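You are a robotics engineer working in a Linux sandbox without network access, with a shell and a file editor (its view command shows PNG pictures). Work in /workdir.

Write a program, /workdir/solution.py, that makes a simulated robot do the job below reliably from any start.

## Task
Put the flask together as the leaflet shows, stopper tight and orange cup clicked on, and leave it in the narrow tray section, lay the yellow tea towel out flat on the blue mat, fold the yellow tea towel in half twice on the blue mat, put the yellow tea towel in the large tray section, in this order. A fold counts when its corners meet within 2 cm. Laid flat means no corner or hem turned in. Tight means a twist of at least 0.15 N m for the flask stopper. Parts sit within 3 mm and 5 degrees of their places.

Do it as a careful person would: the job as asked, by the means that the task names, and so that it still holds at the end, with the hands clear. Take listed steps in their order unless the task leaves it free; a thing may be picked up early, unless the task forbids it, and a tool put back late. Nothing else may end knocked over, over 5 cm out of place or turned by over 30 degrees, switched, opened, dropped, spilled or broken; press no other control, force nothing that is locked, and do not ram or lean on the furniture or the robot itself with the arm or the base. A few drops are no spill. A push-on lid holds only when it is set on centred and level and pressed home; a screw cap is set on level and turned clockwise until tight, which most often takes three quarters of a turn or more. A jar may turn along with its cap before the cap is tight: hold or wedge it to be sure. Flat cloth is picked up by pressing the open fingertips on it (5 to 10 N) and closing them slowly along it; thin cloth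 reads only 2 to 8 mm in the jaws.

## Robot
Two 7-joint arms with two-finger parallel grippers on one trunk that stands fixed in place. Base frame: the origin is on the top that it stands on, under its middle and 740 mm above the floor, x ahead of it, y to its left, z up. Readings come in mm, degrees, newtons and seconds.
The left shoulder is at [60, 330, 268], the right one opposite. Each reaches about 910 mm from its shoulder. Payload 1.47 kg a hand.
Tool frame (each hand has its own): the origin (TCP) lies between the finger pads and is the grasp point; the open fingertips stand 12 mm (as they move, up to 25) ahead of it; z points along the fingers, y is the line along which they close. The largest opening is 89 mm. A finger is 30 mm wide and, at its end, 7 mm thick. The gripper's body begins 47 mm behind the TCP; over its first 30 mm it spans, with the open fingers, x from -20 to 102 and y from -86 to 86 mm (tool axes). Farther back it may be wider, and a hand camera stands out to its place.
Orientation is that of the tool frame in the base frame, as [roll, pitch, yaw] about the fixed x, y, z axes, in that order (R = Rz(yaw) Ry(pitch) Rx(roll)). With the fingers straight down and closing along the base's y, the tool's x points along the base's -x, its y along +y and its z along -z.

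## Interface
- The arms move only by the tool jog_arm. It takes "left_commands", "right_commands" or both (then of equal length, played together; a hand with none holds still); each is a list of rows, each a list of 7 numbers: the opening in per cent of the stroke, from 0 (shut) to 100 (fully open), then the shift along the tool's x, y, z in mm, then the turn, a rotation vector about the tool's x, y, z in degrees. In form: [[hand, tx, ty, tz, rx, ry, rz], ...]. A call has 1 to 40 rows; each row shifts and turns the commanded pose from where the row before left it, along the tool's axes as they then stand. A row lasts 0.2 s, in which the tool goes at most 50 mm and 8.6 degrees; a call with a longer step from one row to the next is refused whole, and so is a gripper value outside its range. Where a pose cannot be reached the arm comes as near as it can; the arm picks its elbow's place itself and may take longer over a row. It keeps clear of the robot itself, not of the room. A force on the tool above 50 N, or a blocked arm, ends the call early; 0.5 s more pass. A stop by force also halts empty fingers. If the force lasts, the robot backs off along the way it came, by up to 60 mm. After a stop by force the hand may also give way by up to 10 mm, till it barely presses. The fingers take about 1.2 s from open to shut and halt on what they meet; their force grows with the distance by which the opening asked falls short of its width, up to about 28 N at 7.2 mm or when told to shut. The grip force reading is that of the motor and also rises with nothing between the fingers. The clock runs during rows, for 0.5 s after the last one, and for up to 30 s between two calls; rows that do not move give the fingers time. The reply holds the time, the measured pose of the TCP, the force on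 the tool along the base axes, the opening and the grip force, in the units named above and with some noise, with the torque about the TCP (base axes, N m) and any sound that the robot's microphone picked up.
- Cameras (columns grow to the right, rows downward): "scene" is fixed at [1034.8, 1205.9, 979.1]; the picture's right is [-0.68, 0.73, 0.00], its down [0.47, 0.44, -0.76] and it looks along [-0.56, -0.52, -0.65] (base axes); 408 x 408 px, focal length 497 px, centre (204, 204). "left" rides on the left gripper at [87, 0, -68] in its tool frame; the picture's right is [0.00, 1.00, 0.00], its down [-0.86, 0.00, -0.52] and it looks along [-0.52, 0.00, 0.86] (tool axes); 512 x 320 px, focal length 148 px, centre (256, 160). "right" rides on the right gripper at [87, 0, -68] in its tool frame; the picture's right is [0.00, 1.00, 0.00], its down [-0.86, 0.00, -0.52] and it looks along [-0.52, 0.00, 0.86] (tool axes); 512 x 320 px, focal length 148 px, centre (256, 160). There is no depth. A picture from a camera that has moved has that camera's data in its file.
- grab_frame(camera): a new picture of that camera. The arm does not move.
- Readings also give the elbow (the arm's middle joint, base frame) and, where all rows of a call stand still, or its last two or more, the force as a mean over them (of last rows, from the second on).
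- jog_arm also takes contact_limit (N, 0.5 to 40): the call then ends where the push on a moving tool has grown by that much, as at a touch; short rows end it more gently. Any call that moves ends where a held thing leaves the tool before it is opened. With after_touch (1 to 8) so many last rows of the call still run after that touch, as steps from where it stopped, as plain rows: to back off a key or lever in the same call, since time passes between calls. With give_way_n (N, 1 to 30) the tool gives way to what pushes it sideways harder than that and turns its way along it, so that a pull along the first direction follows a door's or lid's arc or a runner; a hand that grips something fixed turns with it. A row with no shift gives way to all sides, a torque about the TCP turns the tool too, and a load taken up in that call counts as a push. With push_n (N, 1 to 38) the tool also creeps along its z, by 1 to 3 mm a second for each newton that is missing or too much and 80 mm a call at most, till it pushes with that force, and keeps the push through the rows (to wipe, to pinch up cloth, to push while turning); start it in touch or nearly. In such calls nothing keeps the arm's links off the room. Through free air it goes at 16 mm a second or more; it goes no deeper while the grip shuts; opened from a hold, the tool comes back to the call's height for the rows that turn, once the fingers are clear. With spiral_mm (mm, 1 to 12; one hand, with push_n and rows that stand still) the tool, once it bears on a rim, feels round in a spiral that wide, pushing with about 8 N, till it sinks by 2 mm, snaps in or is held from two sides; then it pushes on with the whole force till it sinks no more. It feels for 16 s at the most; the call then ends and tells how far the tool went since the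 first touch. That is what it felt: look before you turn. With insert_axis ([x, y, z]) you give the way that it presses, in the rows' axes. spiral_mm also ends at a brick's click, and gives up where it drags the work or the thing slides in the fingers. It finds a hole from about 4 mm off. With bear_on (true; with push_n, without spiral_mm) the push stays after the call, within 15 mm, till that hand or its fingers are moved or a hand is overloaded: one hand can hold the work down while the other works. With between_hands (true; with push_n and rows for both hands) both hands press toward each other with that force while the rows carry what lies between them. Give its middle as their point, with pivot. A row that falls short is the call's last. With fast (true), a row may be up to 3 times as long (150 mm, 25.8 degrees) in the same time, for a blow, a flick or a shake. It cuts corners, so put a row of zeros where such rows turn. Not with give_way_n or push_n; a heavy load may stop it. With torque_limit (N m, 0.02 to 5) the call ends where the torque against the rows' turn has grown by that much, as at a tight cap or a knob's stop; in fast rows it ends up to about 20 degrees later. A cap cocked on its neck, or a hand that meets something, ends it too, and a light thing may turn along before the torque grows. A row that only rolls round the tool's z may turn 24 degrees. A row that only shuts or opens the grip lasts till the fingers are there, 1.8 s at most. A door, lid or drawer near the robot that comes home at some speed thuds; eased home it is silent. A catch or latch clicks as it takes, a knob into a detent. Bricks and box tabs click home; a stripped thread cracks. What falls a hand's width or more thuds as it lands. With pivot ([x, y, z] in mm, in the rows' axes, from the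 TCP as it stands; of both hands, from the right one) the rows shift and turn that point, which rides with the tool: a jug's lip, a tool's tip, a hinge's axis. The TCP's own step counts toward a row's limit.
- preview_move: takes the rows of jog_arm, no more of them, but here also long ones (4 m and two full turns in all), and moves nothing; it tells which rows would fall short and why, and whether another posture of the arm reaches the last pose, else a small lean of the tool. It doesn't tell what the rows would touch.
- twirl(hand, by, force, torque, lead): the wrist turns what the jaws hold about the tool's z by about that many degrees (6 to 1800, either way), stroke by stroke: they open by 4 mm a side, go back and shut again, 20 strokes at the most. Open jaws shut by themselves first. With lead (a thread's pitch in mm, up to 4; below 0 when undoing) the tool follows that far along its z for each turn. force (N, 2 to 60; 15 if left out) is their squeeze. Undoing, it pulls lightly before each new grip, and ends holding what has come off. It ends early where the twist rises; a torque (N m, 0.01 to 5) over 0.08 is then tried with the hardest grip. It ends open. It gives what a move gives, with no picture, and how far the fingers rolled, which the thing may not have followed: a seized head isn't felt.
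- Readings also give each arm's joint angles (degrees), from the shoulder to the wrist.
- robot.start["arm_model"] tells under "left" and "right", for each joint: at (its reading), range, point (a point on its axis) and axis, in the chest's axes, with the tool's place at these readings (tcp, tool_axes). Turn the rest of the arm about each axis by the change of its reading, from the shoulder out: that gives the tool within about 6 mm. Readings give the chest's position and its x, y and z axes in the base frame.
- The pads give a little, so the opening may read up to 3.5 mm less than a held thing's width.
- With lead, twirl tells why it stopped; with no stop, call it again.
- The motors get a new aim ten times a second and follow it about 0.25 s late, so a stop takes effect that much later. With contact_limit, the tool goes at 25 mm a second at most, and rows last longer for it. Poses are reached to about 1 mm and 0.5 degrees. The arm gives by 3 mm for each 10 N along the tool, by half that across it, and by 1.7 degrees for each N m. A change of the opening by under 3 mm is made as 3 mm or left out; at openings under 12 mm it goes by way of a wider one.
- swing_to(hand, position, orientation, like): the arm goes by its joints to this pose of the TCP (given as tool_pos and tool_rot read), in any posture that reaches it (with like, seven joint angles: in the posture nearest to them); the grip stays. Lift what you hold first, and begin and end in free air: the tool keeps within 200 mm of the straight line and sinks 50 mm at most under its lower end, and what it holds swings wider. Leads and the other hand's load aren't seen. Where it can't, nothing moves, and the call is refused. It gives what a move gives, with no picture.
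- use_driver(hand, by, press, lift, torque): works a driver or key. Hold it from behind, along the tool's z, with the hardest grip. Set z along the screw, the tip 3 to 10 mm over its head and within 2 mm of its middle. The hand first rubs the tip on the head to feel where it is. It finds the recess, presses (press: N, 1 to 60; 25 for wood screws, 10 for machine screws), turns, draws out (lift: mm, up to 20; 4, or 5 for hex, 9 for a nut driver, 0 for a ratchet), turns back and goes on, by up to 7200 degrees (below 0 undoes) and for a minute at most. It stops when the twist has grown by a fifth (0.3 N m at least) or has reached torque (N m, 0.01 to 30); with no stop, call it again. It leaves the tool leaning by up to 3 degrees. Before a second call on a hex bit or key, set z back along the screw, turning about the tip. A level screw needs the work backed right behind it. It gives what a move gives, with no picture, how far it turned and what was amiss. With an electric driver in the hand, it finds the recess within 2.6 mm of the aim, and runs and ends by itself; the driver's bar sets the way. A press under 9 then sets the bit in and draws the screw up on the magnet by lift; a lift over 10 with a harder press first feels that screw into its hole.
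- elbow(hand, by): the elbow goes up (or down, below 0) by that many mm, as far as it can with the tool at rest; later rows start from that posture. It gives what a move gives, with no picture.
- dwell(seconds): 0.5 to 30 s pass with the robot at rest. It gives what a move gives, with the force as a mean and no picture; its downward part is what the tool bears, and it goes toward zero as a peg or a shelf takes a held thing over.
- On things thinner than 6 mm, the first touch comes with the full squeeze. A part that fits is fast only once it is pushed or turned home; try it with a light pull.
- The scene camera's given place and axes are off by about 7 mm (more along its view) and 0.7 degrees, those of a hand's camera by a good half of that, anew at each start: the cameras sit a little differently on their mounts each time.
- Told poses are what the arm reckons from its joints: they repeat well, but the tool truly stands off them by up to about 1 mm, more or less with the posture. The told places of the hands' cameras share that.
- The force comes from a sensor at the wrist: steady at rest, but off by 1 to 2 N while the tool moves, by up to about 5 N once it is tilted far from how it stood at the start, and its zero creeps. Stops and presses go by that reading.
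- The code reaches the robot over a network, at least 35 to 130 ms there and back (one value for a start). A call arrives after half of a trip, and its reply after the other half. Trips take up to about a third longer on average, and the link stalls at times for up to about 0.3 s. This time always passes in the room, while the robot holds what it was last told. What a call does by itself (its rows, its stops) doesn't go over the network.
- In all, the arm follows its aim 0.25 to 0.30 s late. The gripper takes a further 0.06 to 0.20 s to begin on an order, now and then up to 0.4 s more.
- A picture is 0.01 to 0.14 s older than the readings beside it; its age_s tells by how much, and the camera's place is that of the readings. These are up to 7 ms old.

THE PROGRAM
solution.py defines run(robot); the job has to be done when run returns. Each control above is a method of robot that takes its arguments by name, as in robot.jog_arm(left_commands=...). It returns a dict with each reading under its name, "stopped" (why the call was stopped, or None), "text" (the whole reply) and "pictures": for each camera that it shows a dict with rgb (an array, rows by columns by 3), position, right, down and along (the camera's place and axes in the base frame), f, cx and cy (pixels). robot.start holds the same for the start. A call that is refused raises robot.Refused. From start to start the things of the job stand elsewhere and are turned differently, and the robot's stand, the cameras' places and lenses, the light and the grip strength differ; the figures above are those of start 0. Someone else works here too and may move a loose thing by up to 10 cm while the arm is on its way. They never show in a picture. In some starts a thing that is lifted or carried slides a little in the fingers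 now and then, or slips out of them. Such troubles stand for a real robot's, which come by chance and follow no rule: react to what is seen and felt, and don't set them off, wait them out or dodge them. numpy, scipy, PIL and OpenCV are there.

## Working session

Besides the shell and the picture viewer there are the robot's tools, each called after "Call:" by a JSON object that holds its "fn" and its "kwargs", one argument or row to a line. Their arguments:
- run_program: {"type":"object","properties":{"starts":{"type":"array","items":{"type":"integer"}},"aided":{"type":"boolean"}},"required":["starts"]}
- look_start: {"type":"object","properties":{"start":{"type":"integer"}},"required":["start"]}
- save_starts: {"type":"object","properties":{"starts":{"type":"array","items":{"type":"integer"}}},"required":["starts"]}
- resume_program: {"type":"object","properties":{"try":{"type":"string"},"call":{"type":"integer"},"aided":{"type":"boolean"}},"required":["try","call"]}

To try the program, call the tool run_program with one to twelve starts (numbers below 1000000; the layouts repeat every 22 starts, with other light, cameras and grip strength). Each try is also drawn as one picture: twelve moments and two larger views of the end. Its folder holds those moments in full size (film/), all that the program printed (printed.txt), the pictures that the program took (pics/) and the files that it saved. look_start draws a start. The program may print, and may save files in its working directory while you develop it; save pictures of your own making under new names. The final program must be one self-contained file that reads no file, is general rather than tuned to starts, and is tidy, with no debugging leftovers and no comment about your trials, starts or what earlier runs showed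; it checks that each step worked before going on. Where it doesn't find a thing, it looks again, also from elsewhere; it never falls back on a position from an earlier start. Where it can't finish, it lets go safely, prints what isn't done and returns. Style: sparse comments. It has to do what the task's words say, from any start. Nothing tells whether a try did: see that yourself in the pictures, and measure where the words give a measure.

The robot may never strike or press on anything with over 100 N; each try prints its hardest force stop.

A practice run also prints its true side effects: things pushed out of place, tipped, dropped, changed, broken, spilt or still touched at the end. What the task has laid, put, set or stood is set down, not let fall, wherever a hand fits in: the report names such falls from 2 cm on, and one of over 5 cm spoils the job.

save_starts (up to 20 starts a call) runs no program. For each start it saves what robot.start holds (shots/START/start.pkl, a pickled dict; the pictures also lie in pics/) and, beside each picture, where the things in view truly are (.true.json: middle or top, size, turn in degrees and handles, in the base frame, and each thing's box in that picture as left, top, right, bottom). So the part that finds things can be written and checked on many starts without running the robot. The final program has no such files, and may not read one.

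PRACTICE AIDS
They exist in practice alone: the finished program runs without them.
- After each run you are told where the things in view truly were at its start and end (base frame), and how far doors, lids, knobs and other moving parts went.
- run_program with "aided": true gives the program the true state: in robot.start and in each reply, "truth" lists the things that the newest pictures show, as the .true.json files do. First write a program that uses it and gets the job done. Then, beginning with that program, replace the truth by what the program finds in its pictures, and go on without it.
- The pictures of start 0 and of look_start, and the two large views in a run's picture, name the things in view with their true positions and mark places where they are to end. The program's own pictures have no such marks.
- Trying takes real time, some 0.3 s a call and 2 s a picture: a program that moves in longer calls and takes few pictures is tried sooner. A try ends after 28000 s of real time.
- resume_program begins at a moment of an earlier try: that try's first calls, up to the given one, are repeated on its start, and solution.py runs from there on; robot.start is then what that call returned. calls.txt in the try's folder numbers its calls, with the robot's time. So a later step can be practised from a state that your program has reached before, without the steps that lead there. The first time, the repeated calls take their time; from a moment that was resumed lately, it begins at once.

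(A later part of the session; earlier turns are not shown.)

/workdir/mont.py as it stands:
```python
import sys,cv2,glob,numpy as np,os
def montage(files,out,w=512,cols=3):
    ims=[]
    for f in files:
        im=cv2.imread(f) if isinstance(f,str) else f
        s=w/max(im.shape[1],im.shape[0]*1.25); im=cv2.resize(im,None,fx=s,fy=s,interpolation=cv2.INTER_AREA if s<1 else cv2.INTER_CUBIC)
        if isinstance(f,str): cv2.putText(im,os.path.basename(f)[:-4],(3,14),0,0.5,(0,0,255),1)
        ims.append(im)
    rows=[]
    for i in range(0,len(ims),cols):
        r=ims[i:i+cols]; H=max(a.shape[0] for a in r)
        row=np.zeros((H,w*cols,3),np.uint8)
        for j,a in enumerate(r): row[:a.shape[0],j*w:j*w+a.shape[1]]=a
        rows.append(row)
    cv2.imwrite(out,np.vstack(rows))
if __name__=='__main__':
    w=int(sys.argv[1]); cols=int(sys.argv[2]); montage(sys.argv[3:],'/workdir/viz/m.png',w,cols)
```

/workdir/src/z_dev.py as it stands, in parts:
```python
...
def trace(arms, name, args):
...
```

```bash
cd /workdir && python3 t_st2.py 061 | cut -c1-200 | grep -v -E '^\s+(open|glide)' | head -120
```

```text
81      mat    51 u  554 |  -12    0    0 | v    0    1    2 | z 12  7  3  2 | top 18
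    w 13.3 -> 4.2
      drag   55 u  -10 |  129  135  103 | v   -5   -2   -5 | z 26  7  7  7 | top 35 w 142 161 l 164 220 f 0.42 gaps [4, -8, 3, 8] 
      press  58 u   -9 |  133  135  103 | v   -1   -1   -6 | z 15  7  7  7 | top 35 w 142 160 l 213 221 f 0.36 gaps [5, -7, 2, 8] 
82      mat    45 u  556 |   -6   -1    0 | v    5    6    5 | z 11 10  3  2 | top 28
    w 7.2 -> 6.5
      drag   49 u  134 |  -13   -4   -9 | v    6    6    6 | z 14 14  8  7 | top 32 w 147 156 l 212 221 f 0.28 gaps [0, -3, 3, -1] 
      press  52 u  135 |  -10   -4   -9 | v    8    7    7 | z 14 13  8  7 | top 31 w 148 156 l 212 220 f 0.32 gaps [1, -3, 4, -5] 
82      mat   100 u  553 |   -5    2    0 | v   -1   -3    0 | z 16  8  7  2 | top 18
    w 7.6 -> 6.8
      drag  104 u  136 |  -23  -14  -15 | v    7    0    6 | z 17 10  9  8 | top 30 w 142 154 l 215 225 f 0.33 gaps [0, -3, 6, 7] 
      press 107 u  138 |  -22  -14  -15 | v    6    3    6 | z 14 10  8  7 | top 30 w 143 154 l 217 224 f 0.33 gaps [1, -3, 7, 4] 
83      mat    51 u  556 |   -4    2   -2 | v   -6   -3    5 | z 13  8  3  2 | top 15
    w 6.4 -> 6.0
      drag   55 u  136 |   16    9   28 | v    0    0   -5 | z 36 14  7  7 | top 38 w 148 158 l 208 214 f 0.30 gaps [2, 2, 3, 1] 
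      press  58 u  139 |   28   13   25 | v   -2   -2   -3 | z 31 12  7  7 | top 37 w 147 160 l 205 216 f 0.31 gaps [2, 2, 0, 6] 
83      mat   101 u  555 |    4   -4    0 | v   -4    0    6 | z 10 12  6  6 | top 19
    w 7.2 -> 6.4
      drag  105 u  127 |   27   19   19 | v   -5    0    8 | z  7 12  7  7 | top 27 w 148 156 l 212 220 f 0.27 gaps [3, -2, 4, 2] 
      press 108 u  132 |   30   21   21 | v   -5    0    8 | z  7 11  7  7 | top 26 w 149 156 l 212 221 f 0.28 gaps [3, -2, 6, 4] 
85      mat    44 u  504 |   -2   -2    2 | v   -1    0    1 | z 10  8  7  3 | top 15
    w 7.6 -> 6.3
      drag   48 u  159 |    0   -3    0 | v   14   16   13 | z 24 24 17 18 | top 32 w 145 151 l 206 218 f 0.27 gaps [0, 2, 1, 1] 
      press  51 u  166 |    1    0    0 | v    7    8    2 | z 30 15 11  7 | top 30 w 144 152 l 214 220 f 0.28 gaps [0, 1, -3, 3] 
85      mat    85 u  506 |  -11    6   -6 | v   -2   -2    3 | z  9 11  8  4 | top 21
    w 7.3 -> 6.3
      drag   89 u  111 |    7   14    1 | v   -7   -5    1 | z 14 11 10  7 | top 28 w 145 154 l 203 211 f 0.26 gaps [-1, -2, 1, -1] 
      press  92 u  110 |   11   14    1 | v   -4   -4    1 | z 13 11 10  7 | top 29 w 146 154 l 199 207 f 0.26 gaps [0, 0, 1, 2] 
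86      mat    45 u  555 |   -5    2   -3 | v   -4   -1   -4 | z 20 10  4  2 | top 25
    w 5.9 -> 5.6
      drag   49 u  150 |   -2   -9  -32 | v  -11   -9   -3 | z  9  9 10  7 | top 41 w 140 168 l 182 210 f 0.30 gaps [1, -2, -1, 8] 
      press  52 u  155 |   -6   -9  -28 | v  -11   -8   -2 | z  9  9  9  7 | top 43 w 141 168 l 189 211 f 0.29 gaps [1, -1, 4, 2] 
86      mat   104 u  554 |   -2    3    2 | v    0   -5   -2 | z 17  9  7  6 | top 23
    w 6.8 -> 5.9
      drag  108 u  138 |    9   -3   -5 | v   -1    3    0 | z 14  9  9  7 | top 30 w 149 158 l 217 226 f 0.29 gaps [2, -4, 1, -3] 
      press 111 u  140 |    4   -2   -3 | v    4    2    0 | z 12  9  9  7 | top 27 w 148 158 l 218 222 f 0.27 gaps [2, -4, 0, -5] 
87      mat    50 u  553 |   -2    0   -4 | v    1   -1    2 | z 11 11  4  3 | top 22
    w 6.8 -> 6.4
      drag   54 u  141 |   10    9    0 | v   -7   -4    1 | z  8  9  9  7 | top 25 w 150 157 l 217 225 f 0.25 gaps [4, -1, 6, 4] 
      press  57 u  141 |   13   10    0 | v   -8   -5    1 | z  7  8  9  7 | top 25 w 151 158 l 219 224 f 0.25 gaps [3, -1, 7, 4] 
87      mat    88 u  554 |  -12    5   -1 | v    6   -3    0 | z 14 10  5  3 | top 31
    w 8.0 -> 6.8
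      drag   92 u  116 |   28   27    2 | v    9    3    0 | z 13  7  9  7 | top 36 w 139 160 l 206 217 f 0.30 gaps [4, -4, -5, 9] 
      press  95 u  120 |   29   27    1 | v    9    4    0 | z 13  7  9  7 | top 34 w 145 158 l 212 221 f 0.29 gaps [4, -4, -6, 8] 
88      mat    46 u  555 |   -6   -1    0 | v    5    7    4 | z 12  9  5  4 | top 16
    w 8.6 -> 5.5
      drag   50 u  110 |   24   26   26 | v    5    8   -2 | z 11  8  7  7 | top 26 w 146 155 l 214 223 f 0.27 gaps [3, -3, 1, 3] 
      press  53 u  111 |   25   28   28 | v    5    7   -2 | z 10  7  7  7 | top 25 w 146 154 l 215 224 f 0.29 gaps [3, -4, 2, 2] 
89      mat    48 u  500 |    0    3    4 | v   -4    1    1 | z 12  8  6  4 | top 17
    w 7.5 -> 6.1
      drag   52 u  108 |   11   12   12 | v   -4   -3   -2 | z 14 11  9  7 | top 29 w 145 158 l 205 217 f 0.40 gaps [4, -4, 2, 3] 
      press  55 u  108 |   10   13   12 | v   -3   -2   -1 | z 15 11  9  7 | top 29 w 144 158 l 206 218 f 0.39 gaps [4, -4, 2, 3] 
90      mat    44 u  552 |   -5    4   -1 | v    0    1    4 | z 19 11  8  6 | top 19
    w 7.6 -> 6.4
      drag   48 u  144 |   18   17    2 | v    0    0    3 | z  8  7  9  7 | top 24 w 146 152 l 218 223 f 0.30 gaps [1, -3, 1, 3] 
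      press  51 u  146 |   18   16    3 | v    0    1    3 | z  8  7 10  7 | top 25 w 146 152 l 218 222 f 0.30 gaps [1, -4, 3, 3] 
90      mat    71 u  553 |  -21    2   -2 | v    3   -1    2 | z 19  5  4  4 | top 43
    w 8.0 -> 7.2
      drag   75 u  152 |   -9   -4   -5 | v   -5  -14    1 | z 21 12 10  8 | top 29 w 151 159 l 219 223 f 0.41 gaps [2, 1, 3, 9] 
      press  78 u  156 |   -9   -5   -5 | v   -6  -15    1 | z 20 11 10  9 | top 29 w 151 158 l 217 222 f 0.42 gaps [2, 1, 3, 8] 
90      mat   107 u  553 |   -9    0    2 | v   -2   -1    1 | z 15 16  6  4 | top 23
    w 7.2 -> 6.0
      drag  111 u  106 |   34   21    0 | v   -3    0    1 | z 14 10  8  7 | top 30 w 132 157 l 208 223 f 0.40 gaps [7, 2, 6, 13] 
      press 114 u  109 |   33   19   -1 | v   -1   -4    1 | z 11  8  8  7 | top 29 w 129 158 l 205 224 f 0.33 gaps [8, 1, 6, 14] 
91      mat    45 u  553 |   -4   -2    2 | v   -1    2    0 | z 13 13  3  2 | top 20
    w 7.6 -> 6.5
      drag   49 u  137 |   -3   -1   -6 | v    8    6    4 | z 13 13  7  7 | top 26 w 149 154 l 209 218 f 0.26 gaps [3, -2, 5, 0] 
      press  52 u  133 |   -3   -6   -9 | v    9    8    6 | z 12 10  7  9 | top 31 w 149 154 l 199 215 f 0.27 gaps [3, -1, 5, 0] 
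91      mat    75 u  554 |   -3    9    0 | v    4    6    4 | z  9 10  3  2 | top 21
    w 6.1 -> 5.0
      drag   79 u  112 |    7   24   10 | v    7    8    6 | z 19  9  7  7 | top 28 w 150 155 l 216 222 f 0.53 gaps [2, 1, 0, 5] 
      press  82 u  117 |    6   23    9 | v    7    7    5 | z 10 10  7  7 | top 27 w 150 156 l 216 223 f 0.30 gaps [3, 2, 0, 5] 
92      mat    45 u  556 |    2   10   -5 | v   -8   -2    3 | z 12  5  4  2 | top 22
    w 9.6 -> 9.1
      drag   49 u  143 |  -17  -11  -13 | v    9    7    3 | z 26 13 12  7 | top 26 w 145 154 l 212 226 f 0.26 gaps [0, 0, 4, 6] 
      press  52 u  146 |  -16   -8   -5 | v   10    7    0 | z 13  9  9  7 | top 25 w 145 154 l 214 226 f 0.26 gaps [0, 0, 5, 8] 
92      mat    91 u  551 |   -1   -1   -3 | v   -7   -2    0 | z 15 13  4  2 | top 19
    w 6.5 -> 5.7
      drag   95 u  129 |   37   31   21 | v   -6   -5   -1 | z 35 11  7  7 | top 39 w 139 155 l 223 229 f 0.24 gaps [1, -2, 4, 7] 
      press  98 u  137 |   40   27   26 | v   -4  -14   -6 | z 34 19  7  7 | top 38 w 139 155 l 217 231 f 0.25 gaps [2, -2, 2, 12] 
```

```bash
cd /workdir && cat show.py; cat dev.py; cat ctx.py; python3 show.py 760 2 061_start88:53 061_start90:51 061_start83:108 062_start2:8
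```

```text
import sys
from dev import *
from mont import montage
# usage: show.py W COLS run:k[:x0,y0,x1,y1] ...
ims=[]
for a in sys.argv[3:]:
    p=a.split(':'); 
    for k in p[1].split(','):
        d=load(p[0],int(k)); im=d['picture']['rgb'][...,::-1]
        if len(p)>2: x0,y0,x1,y1=map(int,p[2].split(',')); im=im[y0:y1,x0:x1]
        elif d['camera']=='scene': im=im[110:300,20:300]
        else: im=im[:200,110:410]
        ims.append(np.ascontiguousarray(im))
montage(ims,'viz/m.png',int(sys.argv[1]),int(sys.argv[2]))
import pickle,sys,numpy as np,cv2,glob,os,time
def log(*a):
    if VERBOSE[0]: print(*a)
VERBOSE=[True]
for f in ['a_head','b_motion','c_view','d_things','e_cloth']:
    if os.path.exists(f'/workdir/src/{f}.py'): exec(compile(open(f'/workdir/src/{f}.py').read(),f,'exec'))
def load(run,k): return pickle.load(open(f'/workdir/runs/{run}/data/{k:03d}.pkl','rb'))
def top_image(v,grid=None,z=0):
    c,seen=v.sample((grid or TABLE).points(z)); c=np.clip(c,0,255)*np.where(seen,1,0.3)[...,None]
    return np.ascontiguousarray(c.astype(np.uint8)[::-1,::-1,::-1])
from dev import *
import re,ast
def bench_of(run):
    """lens, mat, tray from the trace of a run"""
    L=[l for l in open(f'runs/{run}/trace.txt') if l.startswith('calib 10')]
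    f=lambda l:[np.array([float(v) for v in m.split()]) for m in re.findall(r'\[([-\d. e+]+)\]',l)][-2:]
    lens={LEFT:Lens(),RIGHT:Lens()}
    lens[LEFT].mount,m=f(L[0]); lens[RIGHT].mount,_=f(L[1])
    vs=[View(d['picture'],lens[d['camera']]) for d in (load(run,k) for k in range(1,8))]
    balance(vs[:2]+vs[5:7]); balance(vs[2:5])
    return lens,Box(m[:2],m[2:4],m[4])
def view_of(run,k,lens):
    d=load(run,k); return View(d['picture'],lens[d['camera']]),d
```

View /workdir/viz/m.png

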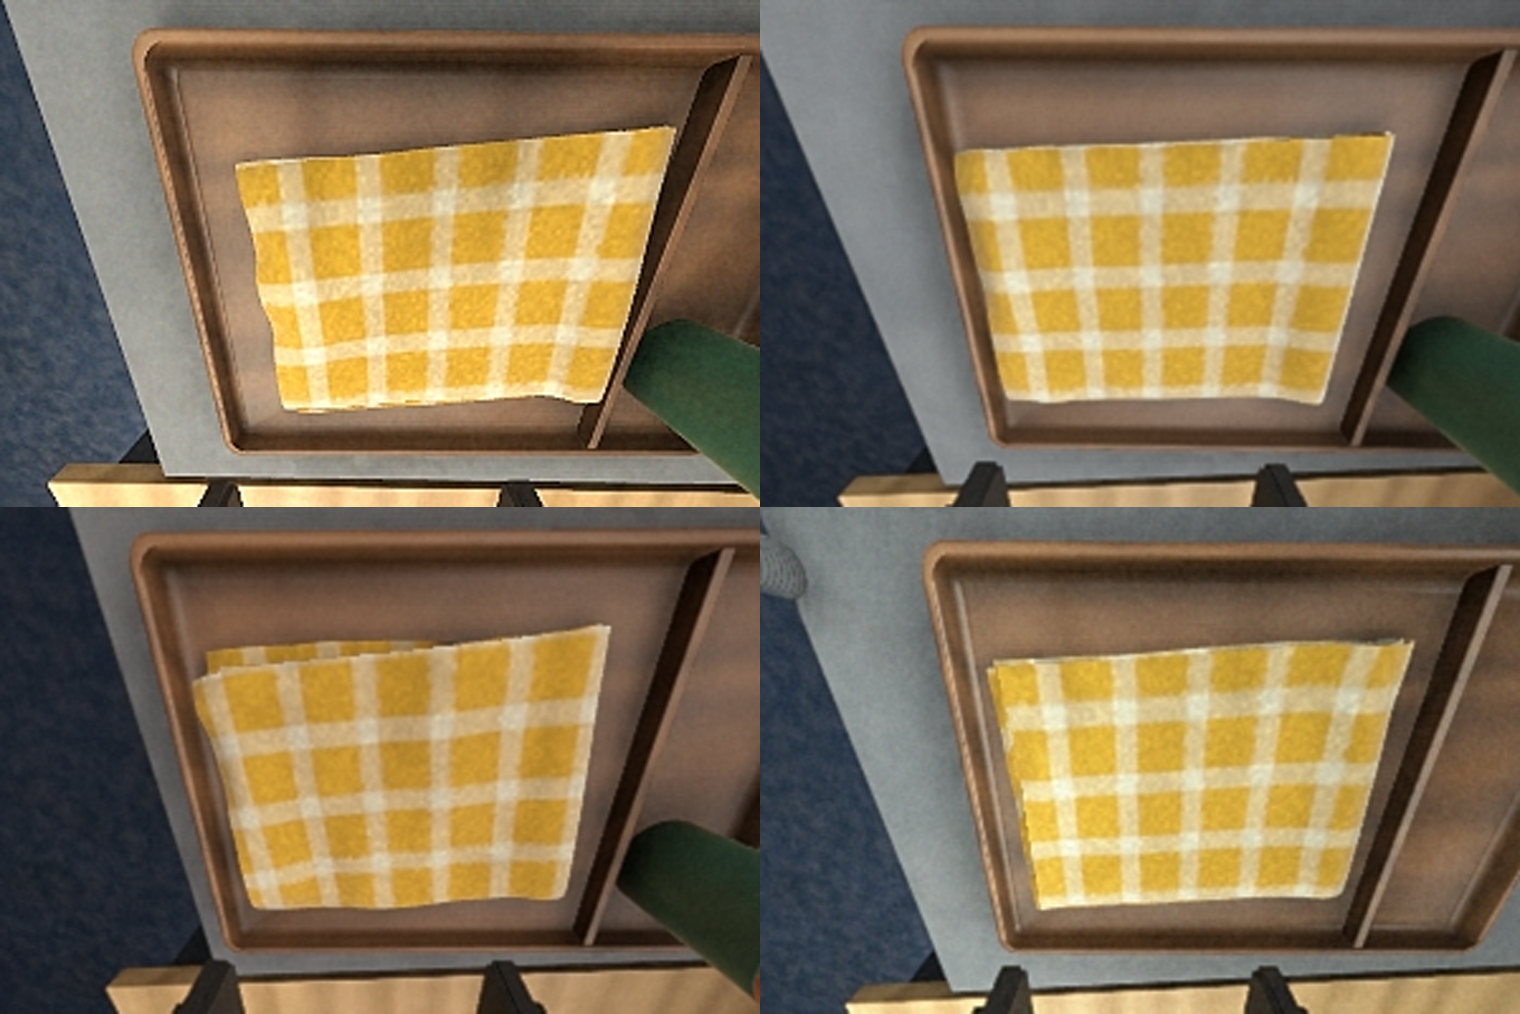

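```bash
cd /workdir && cat > t_f2.py <<'EOF'
import re,sys,glob,ast,numpy as np
rows=[]
for run in sys.argv[1:]:
  for f in sorted(glob.glob('runs/%s_start*/trace.txt'%run)):
    st=None; pic=0; order=None; cur=None; last=None; ws=[]
    for l in open(f):
        if l.startswith('  PIC'): pic=l.split()[1]
        if l.startswith('STAGE'):
            st=l.split()[1]
            if st=='fold2':
                c=last[order]; cur=[f[5:8]+'_'+f[14:-10], 0, 'end %3d %3d z%2d %2d|'%(c[0,0]-c[1,0],c[0,1]-c[1,1],c[0,2],c[1,2])]; rows.append(cur); ws=[]
        elif l.startswith('pinch') and st=='fold2':
            cur[1]=float(re.findall(r'\), ([\d.]+)',l)[0]); cur[2]+=' w%.1f'%cur[1]
        elif 'TOWEL' in l:
            last=c=np.array(ast.literal_eval(re.search(r'\[\[.*?\]\]',l).group()),float)
            if st=='spread':
                o=np.argsort(c[:,1]); R=o[:2][np.argsort(c[o[:2],0])]; Lf=o[2:][np.argsort(c[o[2:],0])]
                order=[R[0],R[1],Lf[1],Lf[0]]
            if st=='fold2':
                c=c[order]; d=c-c[3]
                cur[2]+=' (%s) y %d %d %d x %d %d %d top %s |'%(pic,*d[:3,1],*d[:3,0],l.split(']] ')[1].split()[1][:-2])
        elif l.startswith('sheet') and st=='fold2' and '-s' in sys.argv: cur[2]+=l[l.index('w '):l.index('flaps')]
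for r in sorted(rows,key=lambda r:r[1]): print(r[0],r[2])
EOF
python3 t_f2.py 059 061 | cut -c1-230
```

```text
059_73 end  -3   2 z 8  9| w2.3 (54) y -192 16 -17 x 50 -4 18 top 37 |
061_87 end   3   4 z 2 14| w2.4 (78) y -35 1 -1 x -2 -6 -3 top 28 | (79) y -12 5 -1 x 6 -3 0 top 31 |
059_74 end  22   5 z 2  3| w2.8 (41) y -35 3 -1 x 3 -25 5 top 42 | (42) y -14 9 -1 x 10 -22 5 top 39 | (43) y 0 14 -2 x 15 -17 5 top 24 |
061_86 end   3   1 z12 17| w2.8 (84) y -232 8 -5 x 21 -23 3 top 32 | (85) y -229 11 -3 x 24 -20 2 top 31 |
059_71 end  -7   4 z14 17| w2.9 (87) y -10 5 -3 x -23 -10 2 top 41 | (88) y 3 11 -2 x -12 -7 2 top 50 | (89) y 10 11 -2 x -6 -6 3 top 21 |
061_91 end  -4  -3 z12 11| w2.9 (71) y -10 7 0 x -14 3 4 top 41 | (72) y -3 9 0 x 4 6 4 top 21 |
061_92 end   0   4 z 2  8| w2.9 (40) y -19 5 -6 x -16 -2 3 top 30 | (41) y -7 9 -5 x -13 -2 3 top 31 | (42) y 2 10 -5 x -8 -2 3 top 22 |
059_75 end  -4  -2 z 2 16| w3.1 (88) y -21 3 -2 x -17 -9 0 top 31 | (89) y 0 1 -2 x -14 -7 1 top 34 |
061_82 end   3   3 z 8 12| w3.1 (68) y -43 10 -3 x -1 -6 3 top 39 | (69) y -35 10 -3 x -10 -3 3 top 39 | (70) y 19 20 -3 x 1 3 4 top 21 | (71) y 22 21 -3 x 4 3 4 top 19 |
061_85 end  -2   2 z 4  6| w4.0 (81) y -16 3 -7 x -8 -4 3 top 22 | (82) y -11 6 -6 x -2 -2 3 top 21 |
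061_90 end  -1   1 z 2  3| w4.0 (67) y -27 2 -1 x -5 -2 2 top 43 | (68) y -21 2 -2 x 3 -1 2 top 43 |
059_69 end  -1  -1 z 2  4| w4.4 (78) y -17 3 3 x -1 -1 2 top 26 | (79) y 4 8 2 x -4 0 2 top 17 |
061_87 end   5   2 z 2  3| w4.8 (40) y -9 -4 -4 x -1 -2 2 top 24 | (41) y -2 0 -4 x 1 -1 2 top 22 |
061_89 end  -3 -10 z 2 14| w5.1 (44) y -1 3 4 x -6 -2 2 top 22 | (45) y 0 3 4 x -4 1 1 top 17 |
059_78 end  -3   4 z 5  5| w5.2 (63) y -5 2 -5 x -3 -1 4 top 18 | (64) y -4 3 -5 x -2 -1 4 top 17 |
061_85 end  -1  -5 z10 11| w5.6 (40) y -13 -2 1 x -2 -1 1 top 29 | (41) y -2 -2 2 x -1 0 1 top 15 |
061_88 end  -1  -4 z 2  3| w5.9 (42) y -5 0 1 x 6 8 5 top 17 | (43) y -6 -1 0 x 5 7 4 top 16 |
061_90 end   1   1 z 2  4| w6.0 (40) y -8 4 0 x -1 0 3 top 23 | (41) y -5 4 -1 x 0 1 4 top 19 |
061_91 end  -1  -4 z 2  3| w6.1 (41) y -7 -5 2 x 1 3 -2 top 24 | (42) y -4 -2 2 x -1 2 0 top 20 |
061_83 end  -4  -4 z 7  7| w6.4 (97) y 4 -4 0 x -7 0 5 top 20 | (98) y 4 -4 0 x -4 0 6 top 19 |
059_74 end   0  -2 z 2  5| w6.5 (83) y -12 -7 0 x -7 -6 -2 top 27 | (84) y -1 1 1 x -5 -4 -1 top 16 |
059_79 end  -4  -4 z 2  3| w6.5 (40) y -8 4 -2 x -4 -1 -1 top 22 | (41) y -3 6 -1 x -4 -1 0 top 17 |
059_79 end   0  -1 z 2  4| w6.5 (61) y -11 2 -3 x -5 -5 -1 top 24 | (62) y -6 4 -3 x -5 -4 -1 top 18 |
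061_82 end  -2   0 z 5  6| w6.5 (41) y -7 -2 0 x 4 6 5 top 28 | (42) y -6 -1 0 x 5 6 5 top 28 |
061_82 end   5  -7 z10 17| w6.5 (96) y -10 1 -1 x -3 -7 -1 top 24 | (97) y -5 2 0 x -1 -3 0 top 18 |
061_86 end   1   0 z 2  4| w6.5 (41) y -7 1 -4 x -7 -2 -4 top 25 | (42) y -5 2 -3 x -4 -1 -4 top 25 |
061_86 end  12 -15 z10 16| w6.5 (100) y -5 0 2 x -1 -9 -2 top 25 | (101) y -2 3 2 x 0 -5 -2 top 23 |
059_75 end  -2   0 z 8  9| w7.5 (47) y -3 4 -2 x -2 -2 3 top 19 | (48) y -3 4 -2 x -2 -1 3 top 17 |
059_72 end  -2  -2 z 2  3| w7.6 (63) y -4 3 -5 x -6 -1 1 top 19 | (64) y -2 5 -5 x -1 -1 1 top 18 |
061_83 end  -1   0 z 2  3| w7.6 (47) y -31 3 0 x -6 -4 4 top 32 | (48) y -4 2 -2 x -6 -3 5 top 15 |
061_92 end   3  -2 z 5  7| w8.1 (87) y -13 -4 -1 x -3 -4 0 top 24 | (88) y -1 -1 -3 x -7 -2 0 top 19 |
059_71 end   2  -4 z 9 13| w8.3 (47) y -21 -2 -2 x -7 -1 0 top 32 | (48) y -9 -2 -2 x 2 0 1 top 16 |
061_84 end  -2   1 z 5  7| w8.4 (46) y -240 -6 -1 x 51 -7 3 top 33 | (47) y -239 -5 -1 x 50 -5 3 top 33 |
061_88 end   0   0 z 2  5| w8.6 (77) y -252 -12 -2 x 36 1 5 top 30 | (78) y -179 58 0 x 38 -1 3 top 27 |
061_81 end   1   0 z 8 10| w8.7 (47) y -23 -6 0 x -5 -2 1 top 34 | (48) y -12 0 0 x 0 1 2 top 18 |
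059_76 end   7  -2 z13 19| w8.8 (56) y -11 -1 -3 x -3 -6 3 top 21 | (57) y -6 -1 -2 x -1 -3 2 top 15 |
061_90 end  -2  -5 z 2  4| w8.8 (103) y -15 -6 2 x -10 -1 2 top 43 | (104) y -9 0 2 x -2 -1 1 top 23 |
061_83 end -11   8 z14 15| w9.2 (76) y -249 -8 -6 x 39 -9 1 top 35 | (77) y -239 -7 -6 x 40 -3 1 top 33 |
059_75 end  -1  -2 z 9 11| w9.6 (68) y -240 -5 -2 x 63 -27 0 top 37 |
059_73 end  -7  -5 z 2 10| w10.4 (98) y -149 6 -8 x 65 -8 10 top 30 |
061_88 end   2   3 z 2  7| w10.9 (110) y -201 13 -11 x 16 -16 -6 top 38 | (111) y -200 17 -6 x 16 -16 -3 top 38 |
```

```bash
cd /workdir && awk '/STAGE spread/{n++} n>=2' runs/061_start81/trace.txt | grep -E '^(length|flaps|pinch|span|LAY|box|note unf|note shake|   TOWEL)' | cut -c1-170 | head -70
```

```text
   TOWEL [[408, 741, 7], [407, 740, 15], [269, 750, 7], [377, 749, 7]] 0.26 34.0 d [1, 139, 138, 32, 31, 108]
box [292. 839.] [257. 177.] -5 0.308
   TOWEL [[408, 741, 7], [407, 740, 15], [269, 750, 7], [377, 749, 7]] 0.26 34.0 d [1, 139, 138, 32, 31, 108]
box [295. 829.] [249. 169.] -5 0.287
note unfold [367.41417055 786.96      ]
pinch [('left', array([368., 787.,  29.]), 5.3, 'c3@39')]
note shake [4.9]
   TOWEL [[236, 657, 1], [229, 664, 1], [413, 289, 2], [407, 314, 4]] 0.38 35.0 d [10, 408, 418, 383, 393, 26]
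box [251. 459.] [157. 451.] 26 0.425
pinch [('left', array([202., 655.,  24.]), 4.6, 'c1@28')]
note shake [4.6]
   TOWEL [[216, 606, 6], [220, 614, 10], [444, 272, 7], [438, 267, 6]] 0.4 58.0 d [9, 404, 409, 405, 410, 8]
box [264. 448.] [155. 488.] 28 0.467
length 428.1562143595399 c1@10 c3@132
pinch [('left', array([326., 232.,  25.]), 1.9, 'c3@117')]
note shake [1.9]
   TOWEL [[466, 266, 2], [415, 263, 17], [247, 512, 4], [254, 499, 16]] 0.43 36.0 d [51, 329, 300, 315, 286, 15]
box [320. 440.] [451. 167.] -40 0.482
length 432.63737143188683 c2@110 c0@5
pinch [('left', array([457., 295.,  25.]), 2.7, 'c0@30')]
note shake [2.3]
   TOWEL [[199, 644, 25], [240, 611, 1], [327, 271, 2], [327, 235, 2]] 0.36 36.0 d [53, 394, 351, 429, 386, 36]
box [311. 452.] [158. 452.] 25 0.393
length 423.70439843766496 c0@29 c2@127
pinch [('left', array([431., 286.,  25.]), 2.7, 'c2@104')]
note shake [2.7]
   TOWEL [[418, 270, 2], [374, 241, 2], [220, 532, 2], [265, 548, 18]] 0.35 44.0 d [53, 328, 329, 317, 326, 48]
box [273. 446.] [163. 461.] 27 0.392
length 411.9220435956299 c2@85 c1@3
pinch [('left', array([356., 261.,  25.]), 2.7, 'c1@27')]
note shake [2.7]
   TOWEL [[175, 581, 8], [239, 509, 2], [394, 204, 2], [369, 202, 2]] 0.45 38.0 d [96, 436, 342, 426, 333, 25]
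box [292. 424.] [161. 478.] 37 0.488
length 452.050761107693 c0@50 c2@2
pinch [('left', array([389., 231.,  25.]), 1.1, 'c2@27')]
pinch [('left', array([386., 239.,  26.]), 3.4, 'c2@35')]
note shake [3.4]
   TOWEL [[430, 282, 10], [371, 353, 10], [198, 645, 23], [209, 620, 18]] 0.34 47.0 d [92, 431, 339, 404, 312, 27]
box [271. 440.] [138. 454.] 28 0.38
length 417.49209500427696 c3@3 c0@109
   TOWEL [[430, 282, 10], [371, 353, 10], [201, 645, 17], [208, 625, 11]] 0.35 44.0 d [92, 429, 338, 409, 317, 21]
box [272. 439.] [140. 455.] 28 0.386
pinch [('left', array([200., 627.,  22.]), 4.6, 'c3@8')]
note shake [4.6]
   TOWEL [[443, 266, 11], [368, 345, 4], [204, 631, 39], [215, 608, 40]] 0.38 63.0 d [109, 436, 330, 411, 304, 25]
box [263. 452.] [145. 508.] 32 0.444
length 433.09630433901197 c3@9 c0@118
pinch [('left', array([347., 232.,  25.]), 2.7, 'c0@101')]
note shake [1.9]
   TOWEL [[221, 554, 2], [209, 509, 2], [432, 283, 2], [343, 230, 2]] 0.41 42.0 d [47, 343, 317, 346, 310, 104]
box [281. 450.] [154. 461.] 32 0.452
length 409.3240585153004 c0@63 c2@13
pinch [('left', array([406., 288.,  26.]), 3.4, 'c2@26')]
note shake [3.4]
   TOWEL [[366, 221, 13], [309, 265, 12], [201, 634, 25], [341, 488, 11]] 0.35 50.0 d [72, 445, 384, 268, 225, 202]
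box [312. 451.] [151. 486.] 19 0.376
length 434.4394565363007 c2@19 c0@13
pinch [('left', array([350., 488.,  25.]), 3.0, 'c3@8')]
note shake [3.0]
   TOWEL [[329, 320, 2], [449, 257, 17], [293, 405, 2], [207, 596, 12]] 0.49 35.0 d [136, 92, 215, 302, 417, 209]
box [272. 429.] [230. 490.] 39 0.564
length 431.0364606000855 c3@21 c1@1
pinch [('left', array([437., 282.,  24.]), 1.5, 'c1@28')]
note shake [1.5]
   TOWEL [[337, 477, 2], [204, 632, 41], [381, 321, 2], [335, 198, 12]] 0.34 46.0 d [204, 162, 358, 279, 453, 131]
box [306. 439.] [162. 494.] 15 0.396
length 444.04651417038593 c1@16 c3@14
```

```bash
cd /workdir && for s in 84 89; do echo == $s; awk '/STAGE spread/{n++} n>=2' runs/061_start$s/trace.txt | grep -B2 -E '^(sheet)' | grep -E 'sheet|TOWEL|PIC' | cut -c1-150 | head -36; done
```

```text
== 84
  PIC 61 left call 527
   TOWEL [[169, 553, 2], [447, 537, 13], [449, 113, 2], [162, 121, 2]] 0.99 15.0 d [278, 522, 424, 432, 504, 287]
sheet [311. 334.] w 288 298 l 437 443 flaps 0.84 gaps [3, 3, 8, 6] diag [516, 520]
  PIC 66 left call 557
   TOWEL [[239, 589, 3], [461, 555, 18], [474, 144, 1], [184, 159, 2]] 0.9 34.0 d [225, 503, 411, 434, 483, 290]
sheet [345. 363.] w 208 296 l 278 438 flaps 0.81 gaps [4, 5, 5, 14] diag [474, 502]
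  PIC 71 left call 596
   TOWEL [[261, 614, 1], [515, 586, -32], [509, 162, -13], [227, 185, 2]] 0.95 8.0 d [256, 516, 424, 430, 494, 283]
sheet [385. 388.] w 250 292 l 199 440 flaps 1.03 gaps [3, 4, 9, 7] diag [496, 515]
  PIC 79 left call 670
   TOWEL [[162, 552, 2], [442, 544, 14], [455, 118, 2], [168, 120, 2]] 0.99 14.0 d [280, 524, 426, 432, 505, 287]
sheet [311. 336.] w 289 297 l 436 441 flaps 0.86 gaps [3, 3, 6, 9] diag [513, 521]
  PIC 84 left call 700
   TOWEL [[192, 579, 2], [468, 569, 12], [474, 144, 1], [186, 146, 2]] 0.99 12.0 d [276, 518, 425, 433, 508, 288]
sheet [332. 362.] w 288 299 l 432 439 flaps 1.11 gaps [4, 4, 6, 8] diag [513, 517]
  PIC 89 left call 733
   TOWEL [[205, 564, 2], [487, 550, 12], [481, 120, 1], [193, 135, 2]] 0.99 12.0 d [282, 523, 430, 429, 509, 288]
sheet [342. 342.] w 288 299 l 433 443 flaps 0.96 gaps [4, 4, 4, 4] diag [513, 523]
  PIC 100 left call 854
   TOWEL [[171, 558, 2], [446, 537, 10], [453, 112, 2], [183, 131, 2]] 0.99 13.0 d [276, 528, 425, 427, 484, 271]
sheet [311. 335.] w 281 296 l 431 443 flaps 0.77 gaps [10, 3, 2, 8] diag [507, 526]
  PIC 105 left call 884
   TOWEL [[202, 584, 2], [475, 563, 9], [474, 140, 1], [198, 159, 2]] 0.99 10.0 d [274, 521, 423, 425, 490, 277]
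sheet [334. 361.] w 290 298 l 433 439 flaps 0.93 gaps [11, 2, 2, 6] diag [511, 521]
  PIC 110 left call 917
   TOWEL [[215, 570, 2], [492, 547, 13], [481, 118, 1], [204, 154, 2]] 0.98 14.0 d [278, 524, 429, 416, 487, 279]
sheet [346. 343.] w 284 298 l 430 441 flaps 0.81 gaps [11, 2, 2, 6] diag [504, 524]
  PIC 118 left call 984
   TOWEL [[165, 552, 2], [443, 548, 15], [458, 117, 2], [168, 119, 2]] 1.0 15.0 d [278, 524, 431, 433, 510, 290]
sheet [312. 335.] w 290 299 l 436 442 flaps 0.99 gaps [4, 5, 2, 8] diag [517, 522]
  PIC 123 left call 1004
   TOWEL [[195, 580, 2], [470, 574, 13], [477, 144, 1], [189, 146, 2]] 0.99 13.0 d [275, 519, 430, 434, 512, 288]
sheet [333. 363.] w 289 299 l 433 440 flaps 1.20 gaps [4, 5, 2, 7] diag [514, 518]
  PIC 128 left call 1031
   TOWEL [[210, 563, 3], [486, 553, 13], [483, 120, 1], [195, 137, 2]] 0.97 14.0 d [276, 520, 433, 426, 508, 289]
sheet [344. 342.] w 286 295 l 430 442 flaps 1.13 gaps [5, 5, 2, 5] diag [510, 521]
== 89
  PIC 71 left call 620
   TOWEL [[450, 495, 24], [184, 499, 3], [164, 68, 2], [455, 71, 11]] 1.0 24.0 d [266, 514, 431, 424, 507, 291]
sheet [311. 286.] w 276 296 l 429 440 flaps 0.46 gaps [2, 16, 6, 12] diag [515, 504]
  PIC 76 left call 660
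   TOWEL [[424, 527, 20], [165, 518, 3], [153, 94, 2], [443, 101, 10]] 0.97 20.0 d [259, 511, 424, 426, 501, 290]
sheet [297. 312.] w 273 293 l 425 436 flaps 0.48 gaps [3, 11, 5, 11] diag [510, 502]
  PIC 81 left call 682
   TOWEL [[427, 529, 18], [163, 520, 3], [153, 93, 2], [443, 101, 10]] 0.98 18.0 d [264, 515, 427, 428, 504, 290]
sheet [295. 311.] w 282 296 l 429 437 flaps 0.47 gaps [3, 11, 5, 8] diag [513, 509]
  PIC 89 left call 749
   TOWEL [[458, 506, 8], [175, 502, 2], [170, 69, 2], [449, 82, 13]] 1.0 14.0 d [283, 523, 433, 424, 501, 279]
sheet [313. 288.] w 290 297 l 431 441 flaps 0.45 gaps [4, 10, 11, 4] diag [522, 507]
  PIC 94 left call 779
   TOWEL [[422, 542, 8], [162, 524, 2], [158, 99, 2], [444, 110, 12]] 0.99 16.0 d [261, 516, 425, 433, 501, 286]
sheet [292. 320.] w 278 295 l 431 441 flaps 0.41 gaps [4, 11, 6, 5] diag [517, 509]
  PIC 99 left call 807
   TOWEL [[423, 543, 7], [164, 520, 2], [158, 99, 2], [444, 110, 12]] 0.99 13.0 d [260, 517, 421, 434, 496, 286]
sheet [292. 320.] w 280 296 l 431 440 flaps 0.43 gaps [4, 13, 6, 4] diag [518, 509]
```

```bash
cd /workdir && python3 show.py 500 3 061_start84:58,76,115,125 061_start89:68,86,88
```

```text
(no output)
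```

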